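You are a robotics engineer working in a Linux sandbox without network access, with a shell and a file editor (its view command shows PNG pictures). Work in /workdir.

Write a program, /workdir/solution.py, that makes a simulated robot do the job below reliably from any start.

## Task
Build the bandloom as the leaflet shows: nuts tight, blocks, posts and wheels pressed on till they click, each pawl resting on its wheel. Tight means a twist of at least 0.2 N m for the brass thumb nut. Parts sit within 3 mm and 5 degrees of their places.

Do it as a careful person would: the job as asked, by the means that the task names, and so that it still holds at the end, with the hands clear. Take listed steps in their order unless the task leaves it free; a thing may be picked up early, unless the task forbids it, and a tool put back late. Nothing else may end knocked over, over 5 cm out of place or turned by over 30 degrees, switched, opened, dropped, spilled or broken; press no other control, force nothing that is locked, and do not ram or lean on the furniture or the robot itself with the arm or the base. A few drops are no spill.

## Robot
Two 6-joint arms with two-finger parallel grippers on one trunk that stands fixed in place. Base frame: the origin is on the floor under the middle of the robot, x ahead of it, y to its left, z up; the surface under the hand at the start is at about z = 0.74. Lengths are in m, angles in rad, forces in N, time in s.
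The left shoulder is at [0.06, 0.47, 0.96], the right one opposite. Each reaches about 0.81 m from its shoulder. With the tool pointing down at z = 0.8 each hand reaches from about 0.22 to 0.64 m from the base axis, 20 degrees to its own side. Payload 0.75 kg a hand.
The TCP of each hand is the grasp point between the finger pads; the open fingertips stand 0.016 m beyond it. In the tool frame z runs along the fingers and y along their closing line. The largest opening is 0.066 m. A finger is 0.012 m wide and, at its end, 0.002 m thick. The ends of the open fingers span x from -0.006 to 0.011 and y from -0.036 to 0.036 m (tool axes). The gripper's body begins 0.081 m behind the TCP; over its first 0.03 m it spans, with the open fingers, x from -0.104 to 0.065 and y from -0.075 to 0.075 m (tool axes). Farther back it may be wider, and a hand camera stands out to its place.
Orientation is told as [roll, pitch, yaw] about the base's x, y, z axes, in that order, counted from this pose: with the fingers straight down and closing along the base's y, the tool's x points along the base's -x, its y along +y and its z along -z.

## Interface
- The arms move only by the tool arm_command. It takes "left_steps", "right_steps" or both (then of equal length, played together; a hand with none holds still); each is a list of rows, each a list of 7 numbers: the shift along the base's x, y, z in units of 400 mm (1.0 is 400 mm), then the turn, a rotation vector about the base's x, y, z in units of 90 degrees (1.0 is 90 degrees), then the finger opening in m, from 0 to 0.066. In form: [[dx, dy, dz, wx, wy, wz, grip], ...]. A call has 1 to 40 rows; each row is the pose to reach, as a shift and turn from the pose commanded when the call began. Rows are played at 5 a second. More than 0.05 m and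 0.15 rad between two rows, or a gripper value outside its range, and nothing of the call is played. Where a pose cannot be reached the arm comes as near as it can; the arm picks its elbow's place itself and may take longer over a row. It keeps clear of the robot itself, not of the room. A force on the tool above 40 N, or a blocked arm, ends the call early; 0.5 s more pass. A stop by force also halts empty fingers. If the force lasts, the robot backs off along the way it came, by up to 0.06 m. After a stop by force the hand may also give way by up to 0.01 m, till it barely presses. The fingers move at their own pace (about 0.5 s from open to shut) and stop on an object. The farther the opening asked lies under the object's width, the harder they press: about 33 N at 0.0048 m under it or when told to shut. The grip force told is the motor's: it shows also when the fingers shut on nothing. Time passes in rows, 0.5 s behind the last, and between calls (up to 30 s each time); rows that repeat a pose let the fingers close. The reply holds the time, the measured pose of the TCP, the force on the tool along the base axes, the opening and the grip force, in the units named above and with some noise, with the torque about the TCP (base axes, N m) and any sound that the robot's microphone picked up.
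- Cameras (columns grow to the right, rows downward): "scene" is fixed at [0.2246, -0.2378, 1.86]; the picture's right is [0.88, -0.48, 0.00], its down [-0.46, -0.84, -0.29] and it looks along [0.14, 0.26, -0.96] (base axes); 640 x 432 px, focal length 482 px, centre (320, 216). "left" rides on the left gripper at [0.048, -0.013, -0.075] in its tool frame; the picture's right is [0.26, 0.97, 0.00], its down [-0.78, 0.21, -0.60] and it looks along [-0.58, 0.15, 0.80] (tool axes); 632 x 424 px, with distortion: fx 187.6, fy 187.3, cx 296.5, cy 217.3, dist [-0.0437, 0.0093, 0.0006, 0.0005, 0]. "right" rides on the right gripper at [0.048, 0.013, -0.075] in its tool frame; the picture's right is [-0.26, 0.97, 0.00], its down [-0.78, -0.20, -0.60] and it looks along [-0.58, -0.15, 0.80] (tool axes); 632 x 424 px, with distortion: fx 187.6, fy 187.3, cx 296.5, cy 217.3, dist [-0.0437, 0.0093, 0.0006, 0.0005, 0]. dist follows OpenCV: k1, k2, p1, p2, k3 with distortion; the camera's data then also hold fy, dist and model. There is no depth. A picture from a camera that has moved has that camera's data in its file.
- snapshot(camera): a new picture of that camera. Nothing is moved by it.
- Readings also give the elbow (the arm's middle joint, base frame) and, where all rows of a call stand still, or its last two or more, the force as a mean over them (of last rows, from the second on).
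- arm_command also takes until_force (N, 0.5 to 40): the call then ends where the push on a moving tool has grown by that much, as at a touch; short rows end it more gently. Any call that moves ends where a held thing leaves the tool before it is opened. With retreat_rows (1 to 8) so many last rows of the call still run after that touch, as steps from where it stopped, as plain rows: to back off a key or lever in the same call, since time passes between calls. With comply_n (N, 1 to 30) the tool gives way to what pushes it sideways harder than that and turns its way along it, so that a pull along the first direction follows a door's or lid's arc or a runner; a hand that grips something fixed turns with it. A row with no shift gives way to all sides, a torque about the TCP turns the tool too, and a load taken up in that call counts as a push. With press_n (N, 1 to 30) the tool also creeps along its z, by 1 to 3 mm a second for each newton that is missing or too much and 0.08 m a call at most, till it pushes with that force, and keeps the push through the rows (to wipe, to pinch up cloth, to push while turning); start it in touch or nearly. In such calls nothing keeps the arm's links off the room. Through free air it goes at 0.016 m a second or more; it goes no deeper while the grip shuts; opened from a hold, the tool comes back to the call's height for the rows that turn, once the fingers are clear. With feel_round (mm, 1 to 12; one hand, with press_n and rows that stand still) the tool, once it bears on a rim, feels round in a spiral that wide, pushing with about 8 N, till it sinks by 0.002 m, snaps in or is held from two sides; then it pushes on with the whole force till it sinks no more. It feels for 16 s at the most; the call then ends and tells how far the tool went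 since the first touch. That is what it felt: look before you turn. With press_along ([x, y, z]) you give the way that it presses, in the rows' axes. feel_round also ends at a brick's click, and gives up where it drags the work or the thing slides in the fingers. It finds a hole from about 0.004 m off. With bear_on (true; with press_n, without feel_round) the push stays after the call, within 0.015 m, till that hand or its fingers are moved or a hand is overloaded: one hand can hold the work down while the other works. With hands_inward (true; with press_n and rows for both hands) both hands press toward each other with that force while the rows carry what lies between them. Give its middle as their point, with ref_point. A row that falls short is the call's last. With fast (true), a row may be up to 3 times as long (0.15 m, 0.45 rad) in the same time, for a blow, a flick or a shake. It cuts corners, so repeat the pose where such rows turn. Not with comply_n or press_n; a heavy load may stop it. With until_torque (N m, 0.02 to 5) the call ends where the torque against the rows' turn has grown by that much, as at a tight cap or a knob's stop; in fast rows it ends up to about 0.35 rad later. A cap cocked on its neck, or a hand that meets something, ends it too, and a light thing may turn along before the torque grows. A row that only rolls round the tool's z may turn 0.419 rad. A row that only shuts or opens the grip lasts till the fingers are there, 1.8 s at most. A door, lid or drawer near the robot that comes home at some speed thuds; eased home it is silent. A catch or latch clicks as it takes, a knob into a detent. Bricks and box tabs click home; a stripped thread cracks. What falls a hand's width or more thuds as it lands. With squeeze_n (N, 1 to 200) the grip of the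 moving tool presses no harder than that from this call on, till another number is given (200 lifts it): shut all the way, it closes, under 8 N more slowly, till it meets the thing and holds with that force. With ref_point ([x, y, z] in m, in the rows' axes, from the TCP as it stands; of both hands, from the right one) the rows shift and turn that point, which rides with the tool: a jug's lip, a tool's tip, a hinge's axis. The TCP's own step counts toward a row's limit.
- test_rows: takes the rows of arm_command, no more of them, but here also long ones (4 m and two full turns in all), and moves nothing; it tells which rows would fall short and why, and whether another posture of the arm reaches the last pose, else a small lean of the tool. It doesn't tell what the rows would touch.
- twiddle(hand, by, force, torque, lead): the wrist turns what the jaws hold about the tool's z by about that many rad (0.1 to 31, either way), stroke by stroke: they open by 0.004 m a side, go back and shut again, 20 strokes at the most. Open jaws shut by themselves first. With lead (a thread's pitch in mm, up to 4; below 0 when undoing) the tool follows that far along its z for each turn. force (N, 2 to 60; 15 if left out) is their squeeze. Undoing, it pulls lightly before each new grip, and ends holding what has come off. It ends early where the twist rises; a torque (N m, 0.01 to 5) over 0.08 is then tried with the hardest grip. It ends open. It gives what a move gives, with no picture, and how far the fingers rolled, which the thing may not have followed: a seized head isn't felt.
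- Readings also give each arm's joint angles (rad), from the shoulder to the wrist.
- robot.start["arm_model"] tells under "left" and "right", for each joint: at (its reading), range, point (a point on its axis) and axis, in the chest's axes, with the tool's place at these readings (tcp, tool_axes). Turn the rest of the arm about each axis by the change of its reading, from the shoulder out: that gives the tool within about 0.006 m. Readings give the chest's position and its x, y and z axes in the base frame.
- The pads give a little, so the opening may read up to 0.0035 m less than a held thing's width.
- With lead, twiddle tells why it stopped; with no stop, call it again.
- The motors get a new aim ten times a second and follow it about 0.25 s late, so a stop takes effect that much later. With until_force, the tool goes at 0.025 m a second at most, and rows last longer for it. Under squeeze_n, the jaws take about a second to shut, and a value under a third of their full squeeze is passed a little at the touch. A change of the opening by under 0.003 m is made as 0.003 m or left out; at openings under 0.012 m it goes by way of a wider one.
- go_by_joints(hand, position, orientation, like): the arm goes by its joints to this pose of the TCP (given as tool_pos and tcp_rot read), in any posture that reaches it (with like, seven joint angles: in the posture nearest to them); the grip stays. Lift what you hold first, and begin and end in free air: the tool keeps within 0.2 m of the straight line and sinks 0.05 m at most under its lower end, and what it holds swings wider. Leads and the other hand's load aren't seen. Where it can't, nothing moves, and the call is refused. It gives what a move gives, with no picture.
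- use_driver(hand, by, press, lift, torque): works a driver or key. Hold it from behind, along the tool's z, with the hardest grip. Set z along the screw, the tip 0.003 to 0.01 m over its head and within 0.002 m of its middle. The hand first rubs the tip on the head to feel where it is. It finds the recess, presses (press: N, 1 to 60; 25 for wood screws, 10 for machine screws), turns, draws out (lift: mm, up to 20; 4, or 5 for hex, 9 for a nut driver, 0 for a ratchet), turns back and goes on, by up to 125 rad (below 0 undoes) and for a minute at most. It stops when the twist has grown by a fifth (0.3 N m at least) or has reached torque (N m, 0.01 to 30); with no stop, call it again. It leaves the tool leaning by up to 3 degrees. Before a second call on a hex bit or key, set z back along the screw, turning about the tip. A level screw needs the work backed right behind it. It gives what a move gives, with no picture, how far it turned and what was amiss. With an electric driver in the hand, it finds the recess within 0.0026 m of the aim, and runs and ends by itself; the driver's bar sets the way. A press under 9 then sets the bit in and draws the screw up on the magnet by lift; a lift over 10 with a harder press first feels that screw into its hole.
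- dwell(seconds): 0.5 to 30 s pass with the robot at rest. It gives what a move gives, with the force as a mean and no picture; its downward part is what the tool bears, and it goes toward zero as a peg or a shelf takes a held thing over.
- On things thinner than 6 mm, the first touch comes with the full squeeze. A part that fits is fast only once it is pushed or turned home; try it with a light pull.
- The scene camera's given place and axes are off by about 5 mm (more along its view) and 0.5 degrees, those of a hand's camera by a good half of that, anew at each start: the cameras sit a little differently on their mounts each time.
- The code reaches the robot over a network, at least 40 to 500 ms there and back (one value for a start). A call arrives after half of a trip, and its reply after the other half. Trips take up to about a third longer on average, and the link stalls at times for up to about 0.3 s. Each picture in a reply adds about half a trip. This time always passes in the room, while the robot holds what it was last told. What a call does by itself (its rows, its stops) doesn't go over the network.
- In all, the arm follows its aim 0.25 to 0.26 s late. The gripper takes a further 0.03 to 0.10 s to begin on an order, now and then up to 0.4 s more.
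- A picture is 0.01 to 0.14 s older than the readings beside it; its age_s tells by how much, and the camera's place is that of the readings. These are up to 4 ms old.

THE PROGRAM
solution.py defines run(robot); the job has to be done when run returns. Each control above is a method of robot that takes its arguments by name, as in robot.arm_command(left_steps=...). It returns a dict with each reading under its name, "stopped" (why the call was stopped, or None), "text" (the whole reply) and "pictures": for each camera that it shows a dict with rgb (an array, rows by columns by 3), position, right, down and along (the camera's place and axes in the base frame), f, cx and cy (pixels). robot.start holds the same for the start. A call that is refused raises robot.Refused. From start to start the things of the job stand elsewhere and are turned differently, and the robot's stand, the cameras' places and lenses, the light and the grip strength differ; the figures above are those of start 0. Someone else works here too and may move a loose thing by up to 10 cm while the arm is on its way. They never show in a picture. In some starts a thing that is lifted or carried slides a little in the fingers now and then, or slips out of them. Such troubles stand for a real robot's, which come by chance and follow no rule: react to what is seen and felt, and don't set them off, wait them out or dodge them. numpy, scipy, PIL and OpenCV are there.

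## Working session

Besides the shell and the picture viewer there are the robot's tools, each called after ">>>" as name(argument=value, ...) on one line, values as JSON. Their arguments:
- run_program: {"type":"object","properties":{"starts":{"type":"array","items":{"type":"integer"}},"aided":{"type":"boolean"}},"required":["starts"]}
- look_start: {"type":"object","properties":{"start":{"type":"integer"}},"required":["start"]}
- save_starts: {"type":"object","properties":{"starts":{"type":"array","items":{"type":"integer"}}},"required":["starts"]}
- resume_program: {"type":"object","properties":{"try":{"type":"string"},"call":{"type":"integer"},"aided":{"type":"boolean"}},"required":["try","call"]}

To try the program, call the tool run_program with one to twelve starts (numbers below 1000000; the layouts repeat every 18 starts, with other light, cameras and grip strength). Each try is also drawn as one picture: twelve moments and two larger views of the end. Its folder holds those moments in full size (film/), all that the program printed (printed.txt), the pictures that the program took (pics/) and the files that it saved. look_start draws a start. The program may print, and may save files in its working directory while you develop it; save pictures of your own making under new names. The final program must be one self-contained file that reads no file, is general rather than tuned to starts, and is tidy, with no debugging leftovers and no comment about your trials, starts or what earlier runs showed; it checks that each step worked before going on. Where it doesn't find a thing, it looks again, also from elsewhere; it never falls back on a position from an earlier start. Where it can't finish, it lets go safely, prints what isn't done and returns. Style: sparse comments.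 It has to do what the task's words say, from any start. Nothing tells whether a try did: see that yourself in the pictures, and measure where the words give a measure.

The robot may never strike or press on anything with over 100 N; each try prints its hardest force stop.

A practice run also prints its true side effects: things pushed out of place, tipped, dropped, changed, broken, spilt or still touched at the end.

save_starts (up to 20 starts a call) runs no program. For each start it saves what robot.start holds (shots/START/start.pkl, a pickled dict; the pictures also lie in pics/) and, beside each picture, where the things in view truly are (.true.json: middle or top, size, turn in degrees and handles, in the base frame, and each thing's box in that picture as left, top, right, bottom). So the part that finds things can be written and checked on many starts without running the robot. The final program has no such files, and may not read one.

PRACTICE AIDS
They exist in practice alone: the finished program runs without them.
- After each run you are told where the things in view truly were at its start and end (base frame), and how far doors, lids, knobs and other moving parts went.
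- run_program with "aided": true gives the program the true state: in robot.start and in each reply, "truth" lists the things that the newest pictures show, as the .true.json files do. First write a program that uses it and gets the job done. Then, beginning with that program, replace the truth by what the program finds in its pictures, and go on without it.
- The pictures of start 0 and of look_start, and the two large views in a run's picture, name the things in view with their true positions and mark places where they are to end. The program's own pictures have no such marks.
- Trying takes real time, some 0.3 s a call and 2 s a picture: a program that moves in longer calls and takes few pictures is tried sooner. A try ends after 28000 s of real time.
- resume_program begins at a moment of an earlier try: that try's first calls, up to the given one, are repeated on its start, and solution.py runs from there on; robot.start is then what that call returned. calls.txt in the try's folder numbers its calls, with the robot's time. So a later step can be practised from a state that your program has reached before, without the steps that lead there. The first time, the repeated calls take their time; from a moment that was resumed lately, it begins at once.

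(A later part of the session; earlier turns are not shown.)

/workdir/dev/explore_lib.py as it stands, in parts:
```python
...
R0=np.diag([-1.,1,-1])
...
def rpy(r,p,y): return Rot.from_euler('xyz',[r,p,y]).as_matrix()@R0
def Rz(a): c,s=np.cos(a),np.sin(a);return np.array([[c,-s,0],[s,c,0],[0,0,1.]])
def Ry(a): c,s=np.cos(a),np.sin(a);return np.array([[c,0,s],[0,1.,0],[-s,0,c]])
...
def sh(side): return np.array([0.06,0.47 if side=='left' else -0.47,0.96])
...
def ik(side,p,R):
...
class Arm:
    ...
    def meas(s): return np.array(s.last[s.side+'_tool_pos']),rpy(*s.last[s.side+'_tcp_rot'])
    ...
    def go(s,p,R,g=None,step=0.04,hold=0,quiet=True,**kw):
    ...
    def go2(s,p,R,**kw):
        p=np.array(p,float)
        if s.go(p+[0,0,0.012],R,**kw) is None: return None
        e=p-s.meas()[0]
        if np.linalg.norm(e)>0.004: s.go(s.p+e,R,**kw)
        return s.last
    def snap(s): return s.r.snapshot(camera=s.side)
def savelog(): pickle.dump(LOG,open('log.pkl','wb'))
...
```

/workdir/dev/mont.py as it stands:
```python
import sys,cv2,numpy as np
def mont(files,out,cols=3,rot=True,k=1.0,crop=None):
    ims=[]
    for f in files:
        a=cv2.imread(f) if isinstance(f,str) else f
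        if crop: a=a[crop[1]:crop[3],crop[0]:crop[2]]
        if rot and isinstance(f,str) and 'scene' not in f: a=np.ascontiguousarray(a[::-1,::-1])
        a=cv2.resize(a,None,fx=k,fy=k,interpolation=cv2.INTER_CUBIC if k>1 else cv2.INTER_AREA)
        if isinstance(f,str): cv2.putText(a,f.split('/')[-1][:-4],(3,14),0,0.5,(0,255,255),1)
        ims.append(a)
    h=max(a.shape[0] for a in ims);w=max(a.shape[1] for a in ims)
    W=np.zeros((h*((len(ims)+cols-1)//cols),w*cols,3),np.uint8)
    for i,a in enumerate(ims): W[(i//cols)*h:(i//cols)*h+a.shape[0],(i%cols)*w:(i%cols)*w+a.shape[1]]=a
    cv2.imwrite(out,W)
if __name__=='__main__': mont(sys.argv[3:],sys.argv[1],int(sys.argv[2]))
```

View /workdir/pics/leaflet.png

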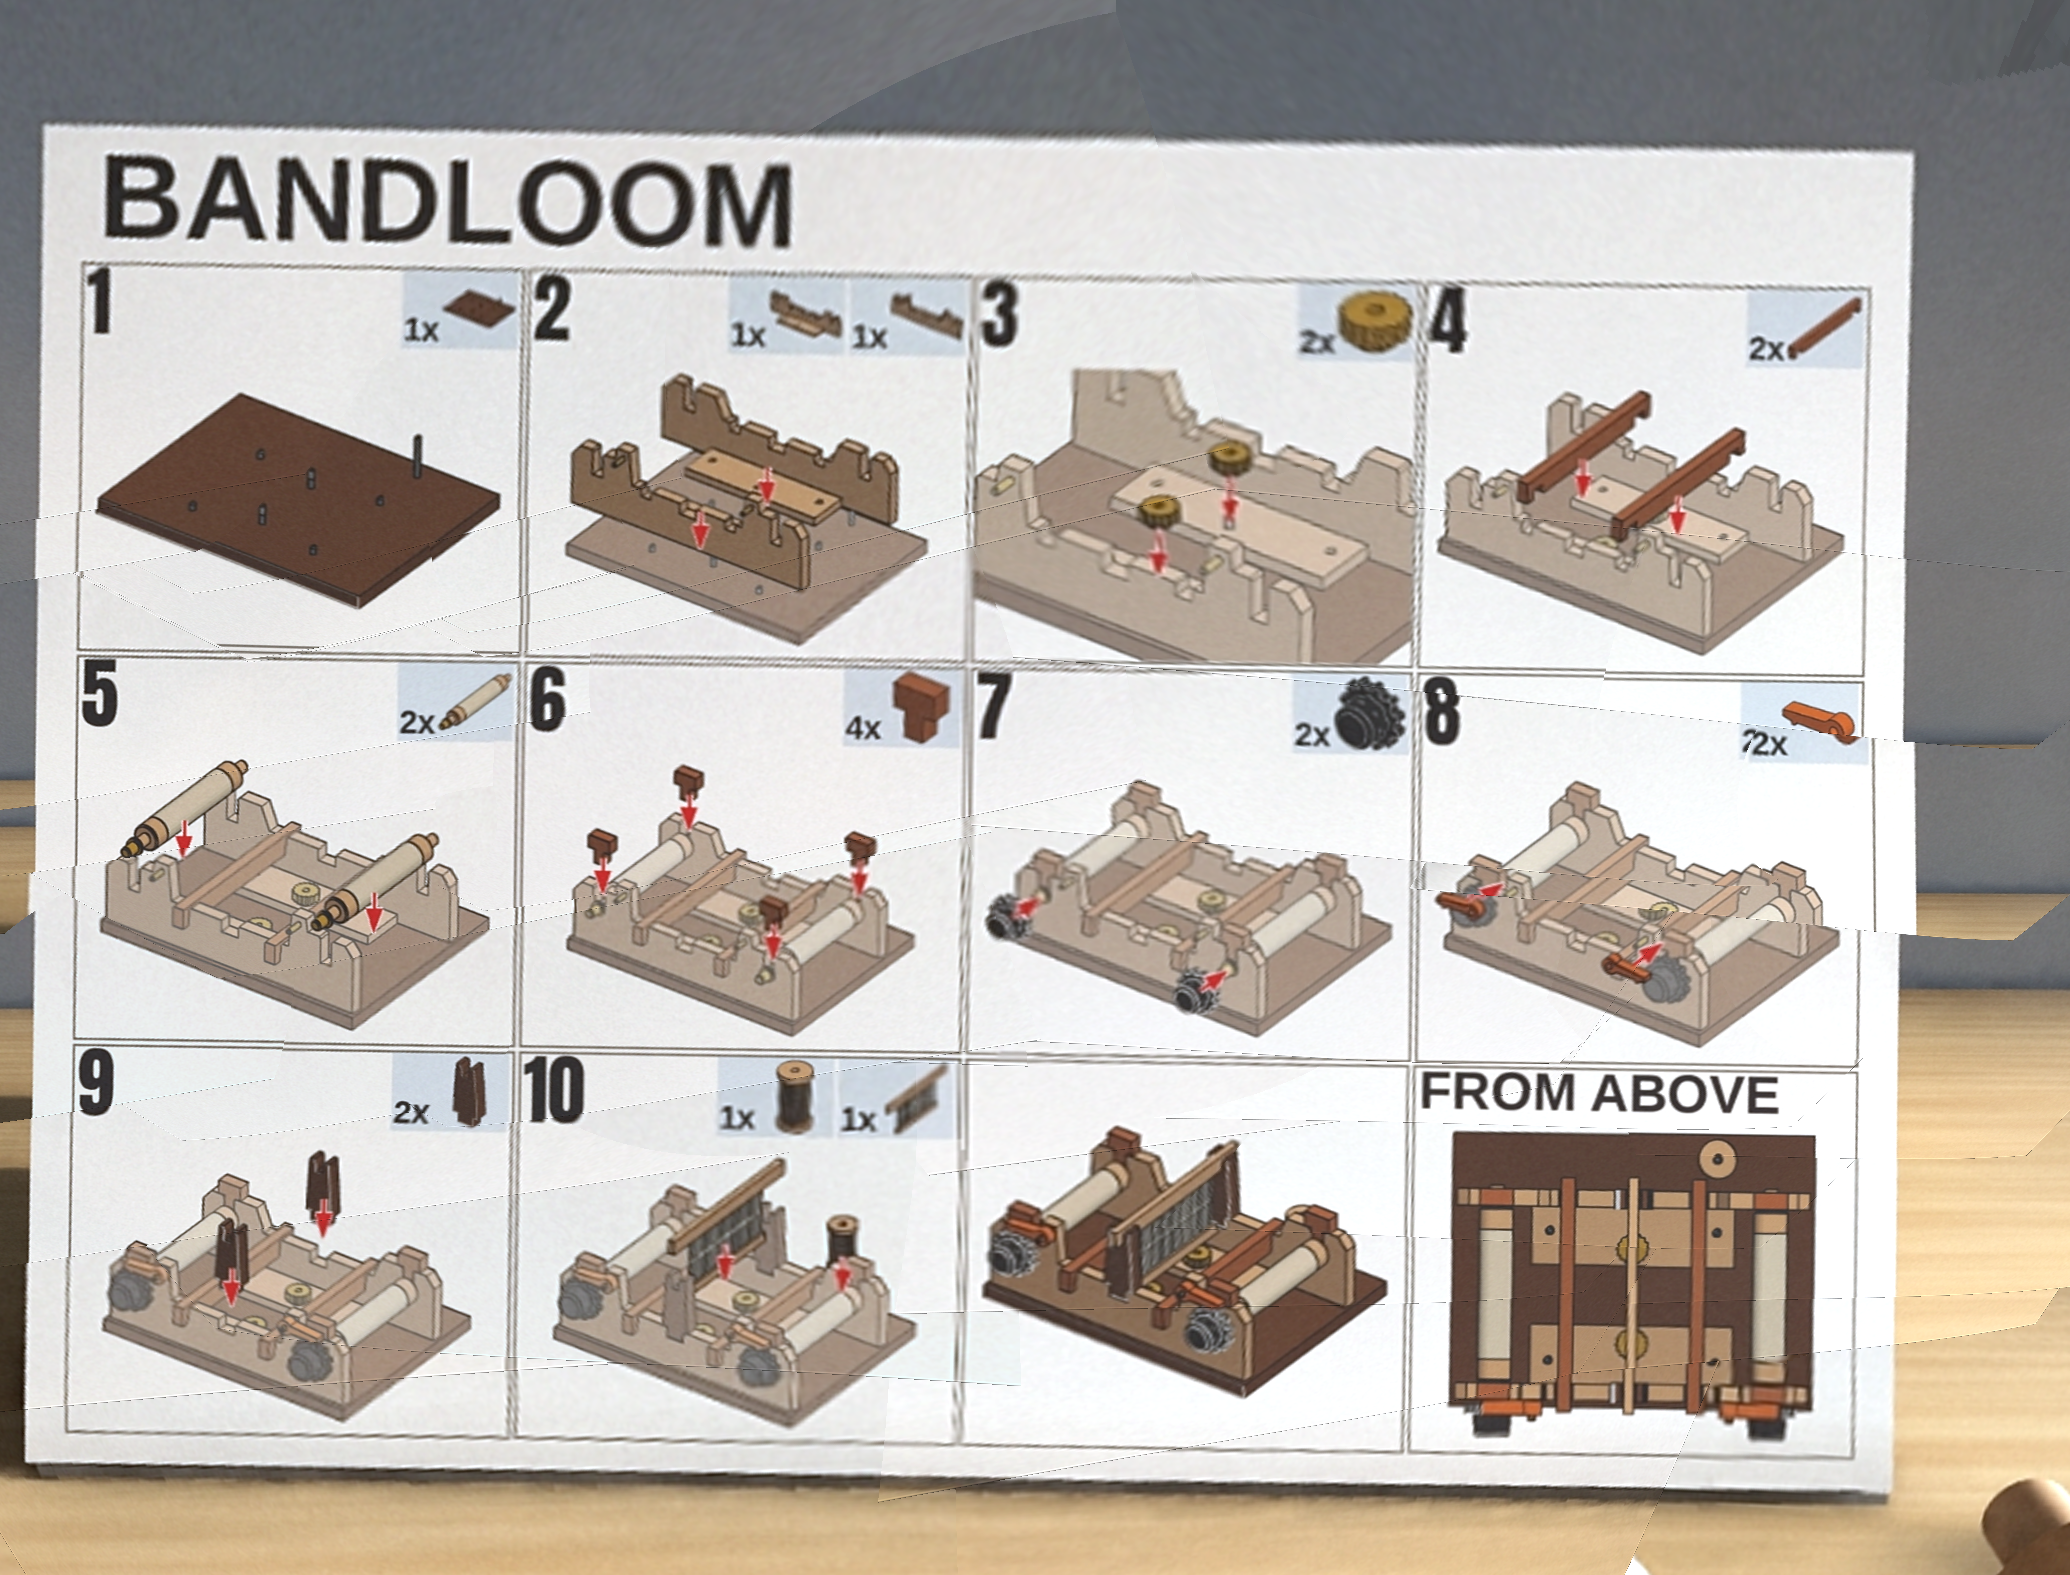

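```bash
cd /workdir
cat dev/explore_lib.py > solution.py; cat >> solution.py <<'E'
CAM={'left':(np.array([.048,-.013,-.075]),np.array([[.26,.97,0],[-.78,.21,-.6],[-.58,.15,.8]]).T),'right':(np.array([.048,.013,-.075]),np.array([[-.26,.97,0],[-.78,-.2,-.6],[-.58,-.15,.8]]).T)}
BOX=[(0.27,0.66,0.27,0.56,0.845),(0.4,0.66,-0.08,0.26,0.775),(0.6,0.65,-0.01,0.04,0.815),(0.44,0.7,-0.4,-0.08,0.795),(0.39,0.45,-0.3,-0.08,0.79),(0.25,0.7,-0.45,0.6,0.785),(0.68,0.9,-0.2,0.27,1.05)]
HP=np.array([[x,y,z] for x in(-.104,-.05,0,.065) for y in (-.075,-.03,.03,.075) for z in(-.081,-.12)]+[[0,y,.016] for y in (-.036,.036)]+[[0,y,-.04] for y in (-.065,.065)]+[[.075,y,-.06] for y in (-.03,.03)]+[[.04,0,-.2],[-.04,0,-.2]])
def clear(p,R):
    P=p+HP@R.T
    for b in BOX:
        if ((P[:,0]>b[0]-.015)&(P[:,0]<b[1]+.015)&(P[:,1]>b[2]-.015)&(P[:,1]<b[3]+.015)&(P[:,2]<b[4]+0.012)).any(): return False
    return P[:,2].min()>0.765
def run(robot):
    L=Arm(robot,'left');Rr=Arm(robot,'right')
    rng=np.random.default_rng(0)
    Rr.go([0.3,-0.45,1.0],rpy(0,0,0))
    T={'left':[((0.53,0.12,0.76),5),((0.359,0.233,0.756),4),((0.313,0.107,0.762),5),((0.555,0.289,0.8),6),((0.39,0.367,0.8),6),((0.495,0.367,0.79),6),((0.6,0.367,0.8),4),((0.33,0.52,0.8),7),((0.43,0.51,0.79),6),((0.53,0.5,0.8),6)],
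       'right':[((0.38,-0.073,0.756),6),((0.334,-0.192,0.763),7),((0.357,-0.269,0.755),6),((0.394,-0.363,0.752),6),((0.444,-0.389,0.755),6),((0.47,-0.14,0.77),7),((0.62,-0.14,0.77),3),((0.48,-0.24,0.76),5),((0.5,-0.33,0.76),8),((0.63,-0.34,0.76),5)]}
    for A in (L,Rr):
        cp,cR=CAM[A.side]
        for t,n in T[A.side]:
            t=np.array(t);c=[]
            az=np.arctan2(*(t-sh(A.side))[1::-1])
            for _ in range(1500):
                R=Rz(az+rng.uniform(-2.6,2.6))@rpy(rng.uniform(-.5,.5),rng.uniform(-.9,.4),0)
                R=Rz(az)@Ry(rng.uniform(-.5,0))@Rz(-az)@R
                d=cR@[rng.uniform(-.3,.3),rng.uniform(-.75,-.35),1];d/=np.linalg.norm(d)
                for dist in np.arange(0.06,0.2,0.01):
                    p=t-R@(cp+d*dist)
                    if clear(p,R):
                        q=ik(A.side,p,R)
                        if q is not None and q[4]>0.4 and abs(q[3])<1.5 and abs(q[5])<2.7 and ik(A.side,p+[0,0,.05],R) is not None: c.append((R@d,dist,p,R,q))
                        break
            sel=[]
            for k in range(n):
                if not c: break
                sc=[min([np.linalg.norm(a[0]-b[0]) for b in sel]+[.8])-a[1]*6 for a in c]
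                sel.append(c.pop(int(np.argmax(sc))))
            sel.sort(key=lambda a:a[4][5])
            for d,dist,p,R,q in sel:
                p0,R0_=A.meas()
                up=p0+[0,0,max(0.04,0.97-p0[2])]
                while ik(A.side,up,A.R) is None and up[2]>p0[2]: up[2]-=.01
                A.go(up,A.R)
                hi=p+[0,0,max(0.05,0.97-p[2])]
                while ik(A.side,hi,R) is None: hi[2]-=.01
                qq=ik(A.side,hi,R)*([-1,1,1,-1,1,-1] if A.side=='left' else 1)
                try: A.last=robot.go_by_joints(hand=A.side,position=list(hi),orientation=list(Rot.from_matrix(R@R0).as_euler('xyz')),like=list(np.insert(qq,2,0)))
                except robot.Refused as e: print('refused',e);continue
                A.p,A.R=hi,R
                A.go2(p,R);A.snap()
        p0=A.meas()[0];A.go(p0+[0,0,0.05],A.R)
        A.last=robot.go_by_joints(hand=A.side,position=[0.25,sh(A.side)[1],1.05],orientation=[0,0,0],like=[0,-.3,0,2,0,1.4,0])
    savelog()
E
```

```text
(no output)
```

>>> run_program(starts=[0])

```text
start 0: the program ran to its end; ended at 683 s after 574 calls; force stops 0; side effects: none; picture: runs/006_start0/film.png
truly, at the start (base frame, m): band loom base middle [0.53, 0.092, 0.779], turned -90.0 degrees; eared loom side middle [0.431, 0.501, 0.793], turned 174.0 degrees; plain loom side middle [0.495, 0.367, 0.786], turned 180.0 degrees; notched brace middle [0.559, -0.226, 0.76], turned 0.0 degrees; round warp beam middle [0.558, -0.109, 0.771], turned -90.0 degrees; notched brace middle [0.593, -0.264, 0.76], turned -4.0 degrees; round warp beam middle [0.558, -0.171, 0.771], turned -90.0 degrees; orange pawl middle [0.357, -0.269, 0.755], turned 180.0 degrees; orange pawl middle [0.394, -0.363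, 0.752], turned -107.0 degrees; white rigid heddle middle [0.555, 0.289, 0.794], turned -90.0 degrees; yellow weft bobbin middle [0.444, -0.389, 0.755], turned 178.0 degrees; brass thumb nut middle [0.359, 0.233, 0.756], turned 171.0 degrees; brass thumb nut middle [0.311, 0.344, 0.749], turned 175.0 degrees; black ratchet wheel middle [0.313, 0.107, 0.762], turned 105.0 degrees; black ratchet wheel middle [0.334, -0.192, 0.763], turned -144.0 degrees; bearing block middle [0.38, -0.073, 0.756], turned 170.0 degrees
truly, at the end (base frame, m): band loom base middle [0.53, 0.092, 0.779], turned -90.0 degrees; eared loom side middle [0.431, 0.501, 0.793], turned 174.0 degrees; plain loom side middle [0.495, 0.367, 0.786], turned 180.0 degrees; notched brace middle [0.559, -0.226, 0.76], turned 0.0 degrees; round warp beam middle [0.558, -0.109, 0.771], turned -90.0 degrees; notched brace middle [0.593, -0.264, 0.76], turned -4.0 degrees; round warp beam middle [0.558, -0.171, 0.771], turned -90.0 degrees; orange pawl middle [0.357, -0.269, 0.755], turned 180.0 degrees; orange pawl middle [0.394, -0.363, 0.752], turned -107.0 degrees; white rigid heddle middle [0.555, 0.289, 0.794], turned -90.0 degrees; yellow weft bobbin middle [0.444, -0.389, 0.755], turned 178.0 degrees; brass thumb nut middle [0.359, 0.233, 0.756], turned 171.0 degrees; brass thumb nut middle [0.311, 0.344, 0.749], turned 175.0 degrees; black ratchet wheel middle [0.313, 0.107, 0.762], turned 105.0 degrees; black ratchet wheel middle [0.334, -0.192, 0.763], turned -144.0 degrees; bearing block middle [0.38, -0.073, 0.756], turned 170.0 degrees
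unreachable [ 0.616  -0.1266  0.8456]
```

```bash
cd /workdir; ls runs/006_start0/pics/*.png | wc -l; python3 -c "
import sys,glob;sys.path.insert(0,'dev')
from mont import mont
f=sorted(glob.glob('runs/006_start0/pics/*_left.png'))[1:]
print(len(f))
mont(f[16:],'pics/m.png',6,k=0.55,crop=(0,0,632,300))
f=sorted(glob.glob('runs/006_start0/pics/*_right.png'))[1:]
mont(f,'pics/m2.png',8,k=0.7,crop=(120,0,480,250))
"
```

```text
117
55
```

View /workdir/pics/m.png

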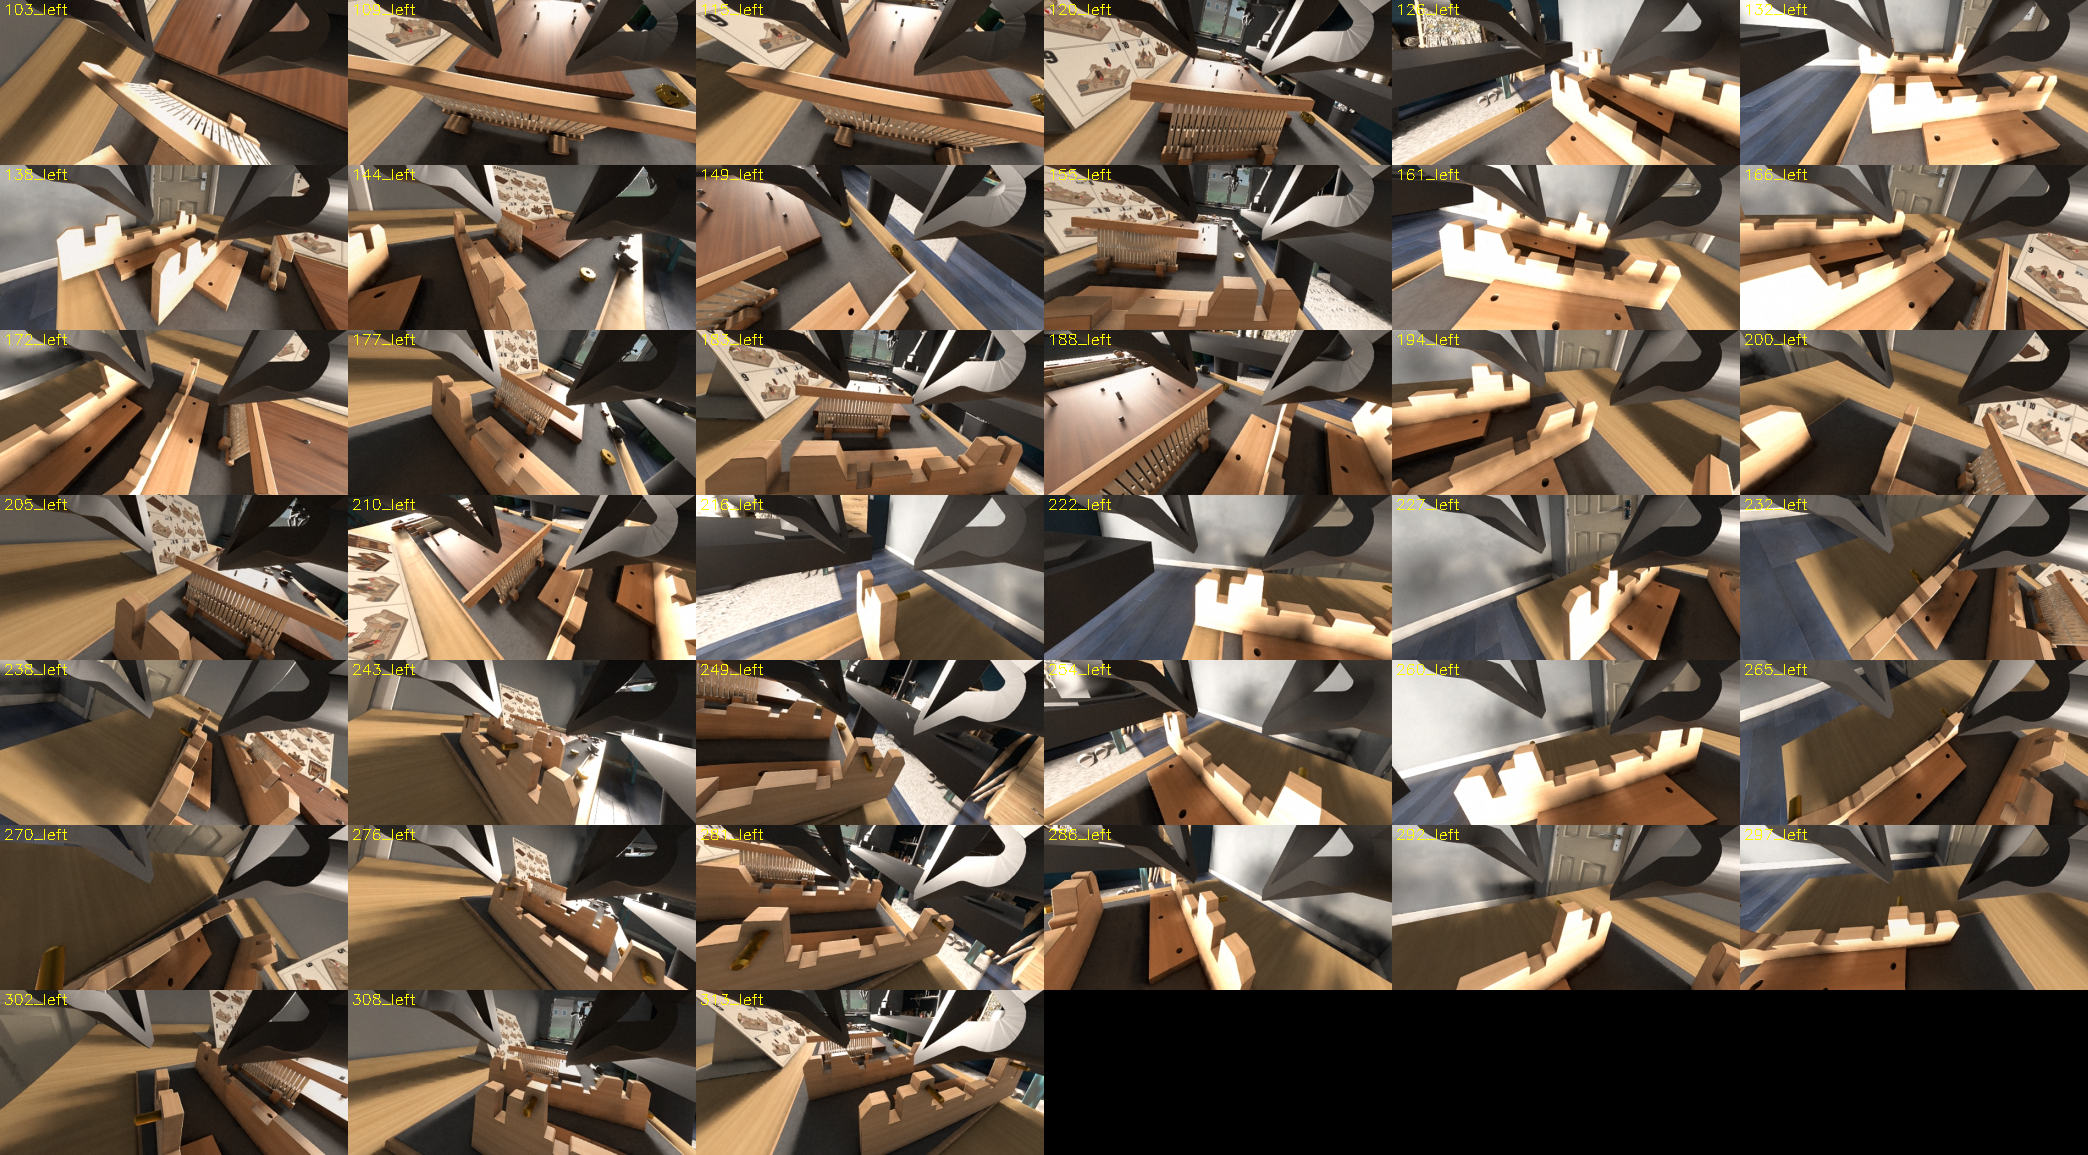

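View /workdir/pics/m2.png

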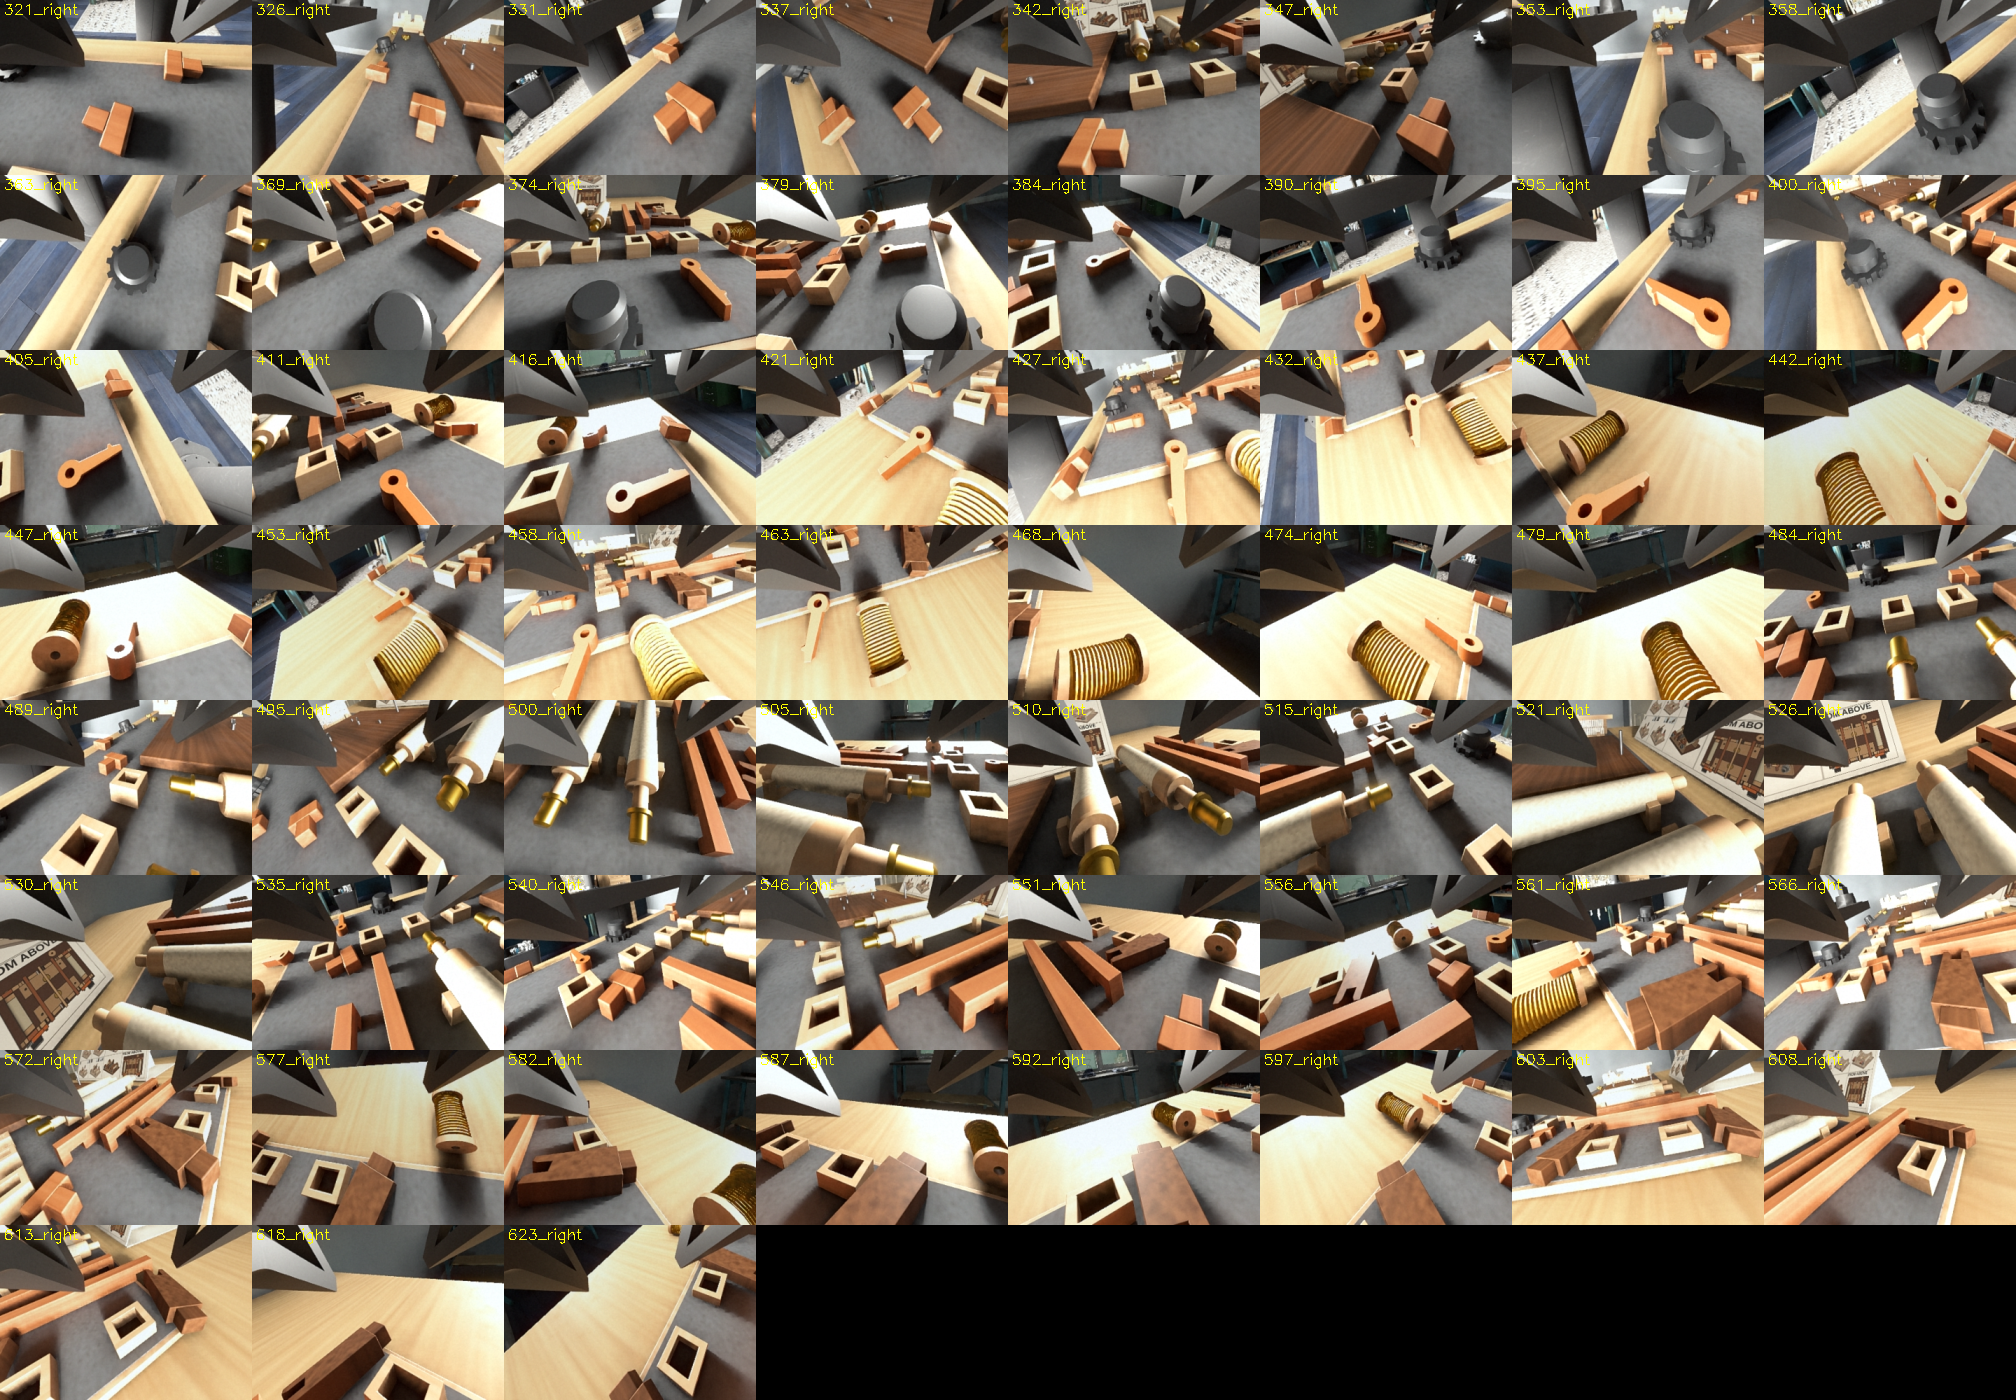

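```bash
cd /workdir; which gcc cc g++ clang; python3 -c "
import importlib
for m in ['torch','numba','jax','sklearn','matplotlib','mujoco','skimage']:
    try: importlib.import_module(m);print(m)
    except Exception as e: pass
import sys,glob;sys.path.insert(0,'dev');print(sys.version)
from mont import mont
P='runs/006_start0/pics/'
mont([P+'%s_left.png'%n for n in ('313','281','161','120')],'pics/m.png',2,k=1.7,crop=(20,0,600,260))
mont([P+'%s_right.png'%n for n in ('331','342','358','395','405','500','515','546','561','566','582','603')],'pics/m2.png',4,k=2,crop=(170,0,420,200))
"; lscpu | grep -E "Model name|Flags" | cut -c1-200
```

```text
mujoco
3.13.15 (main, Aug  5 2026, 12:25:43) [GCC 15.3.0]which: no gcc in (/usr/local/sbin:/usr/local/bin:/usr/sbin:/usr/bin:/sbin:/bin)
which: no cc in (/usr/local/sbin:/usr/local/bin:/usr/sbin:/usr/bin:/sbin:/bin)
which: no g++ in (/usr/local/sbin:/usr/local/bin:/usr/sbin:/usr/bin:/sbin:/bin)
which: no clang in (/usr/local/sbin:/usr/local/bin:/usr/sbin:/usr/bin:/sbin:/bin)
bash: lscpu: command not found
```

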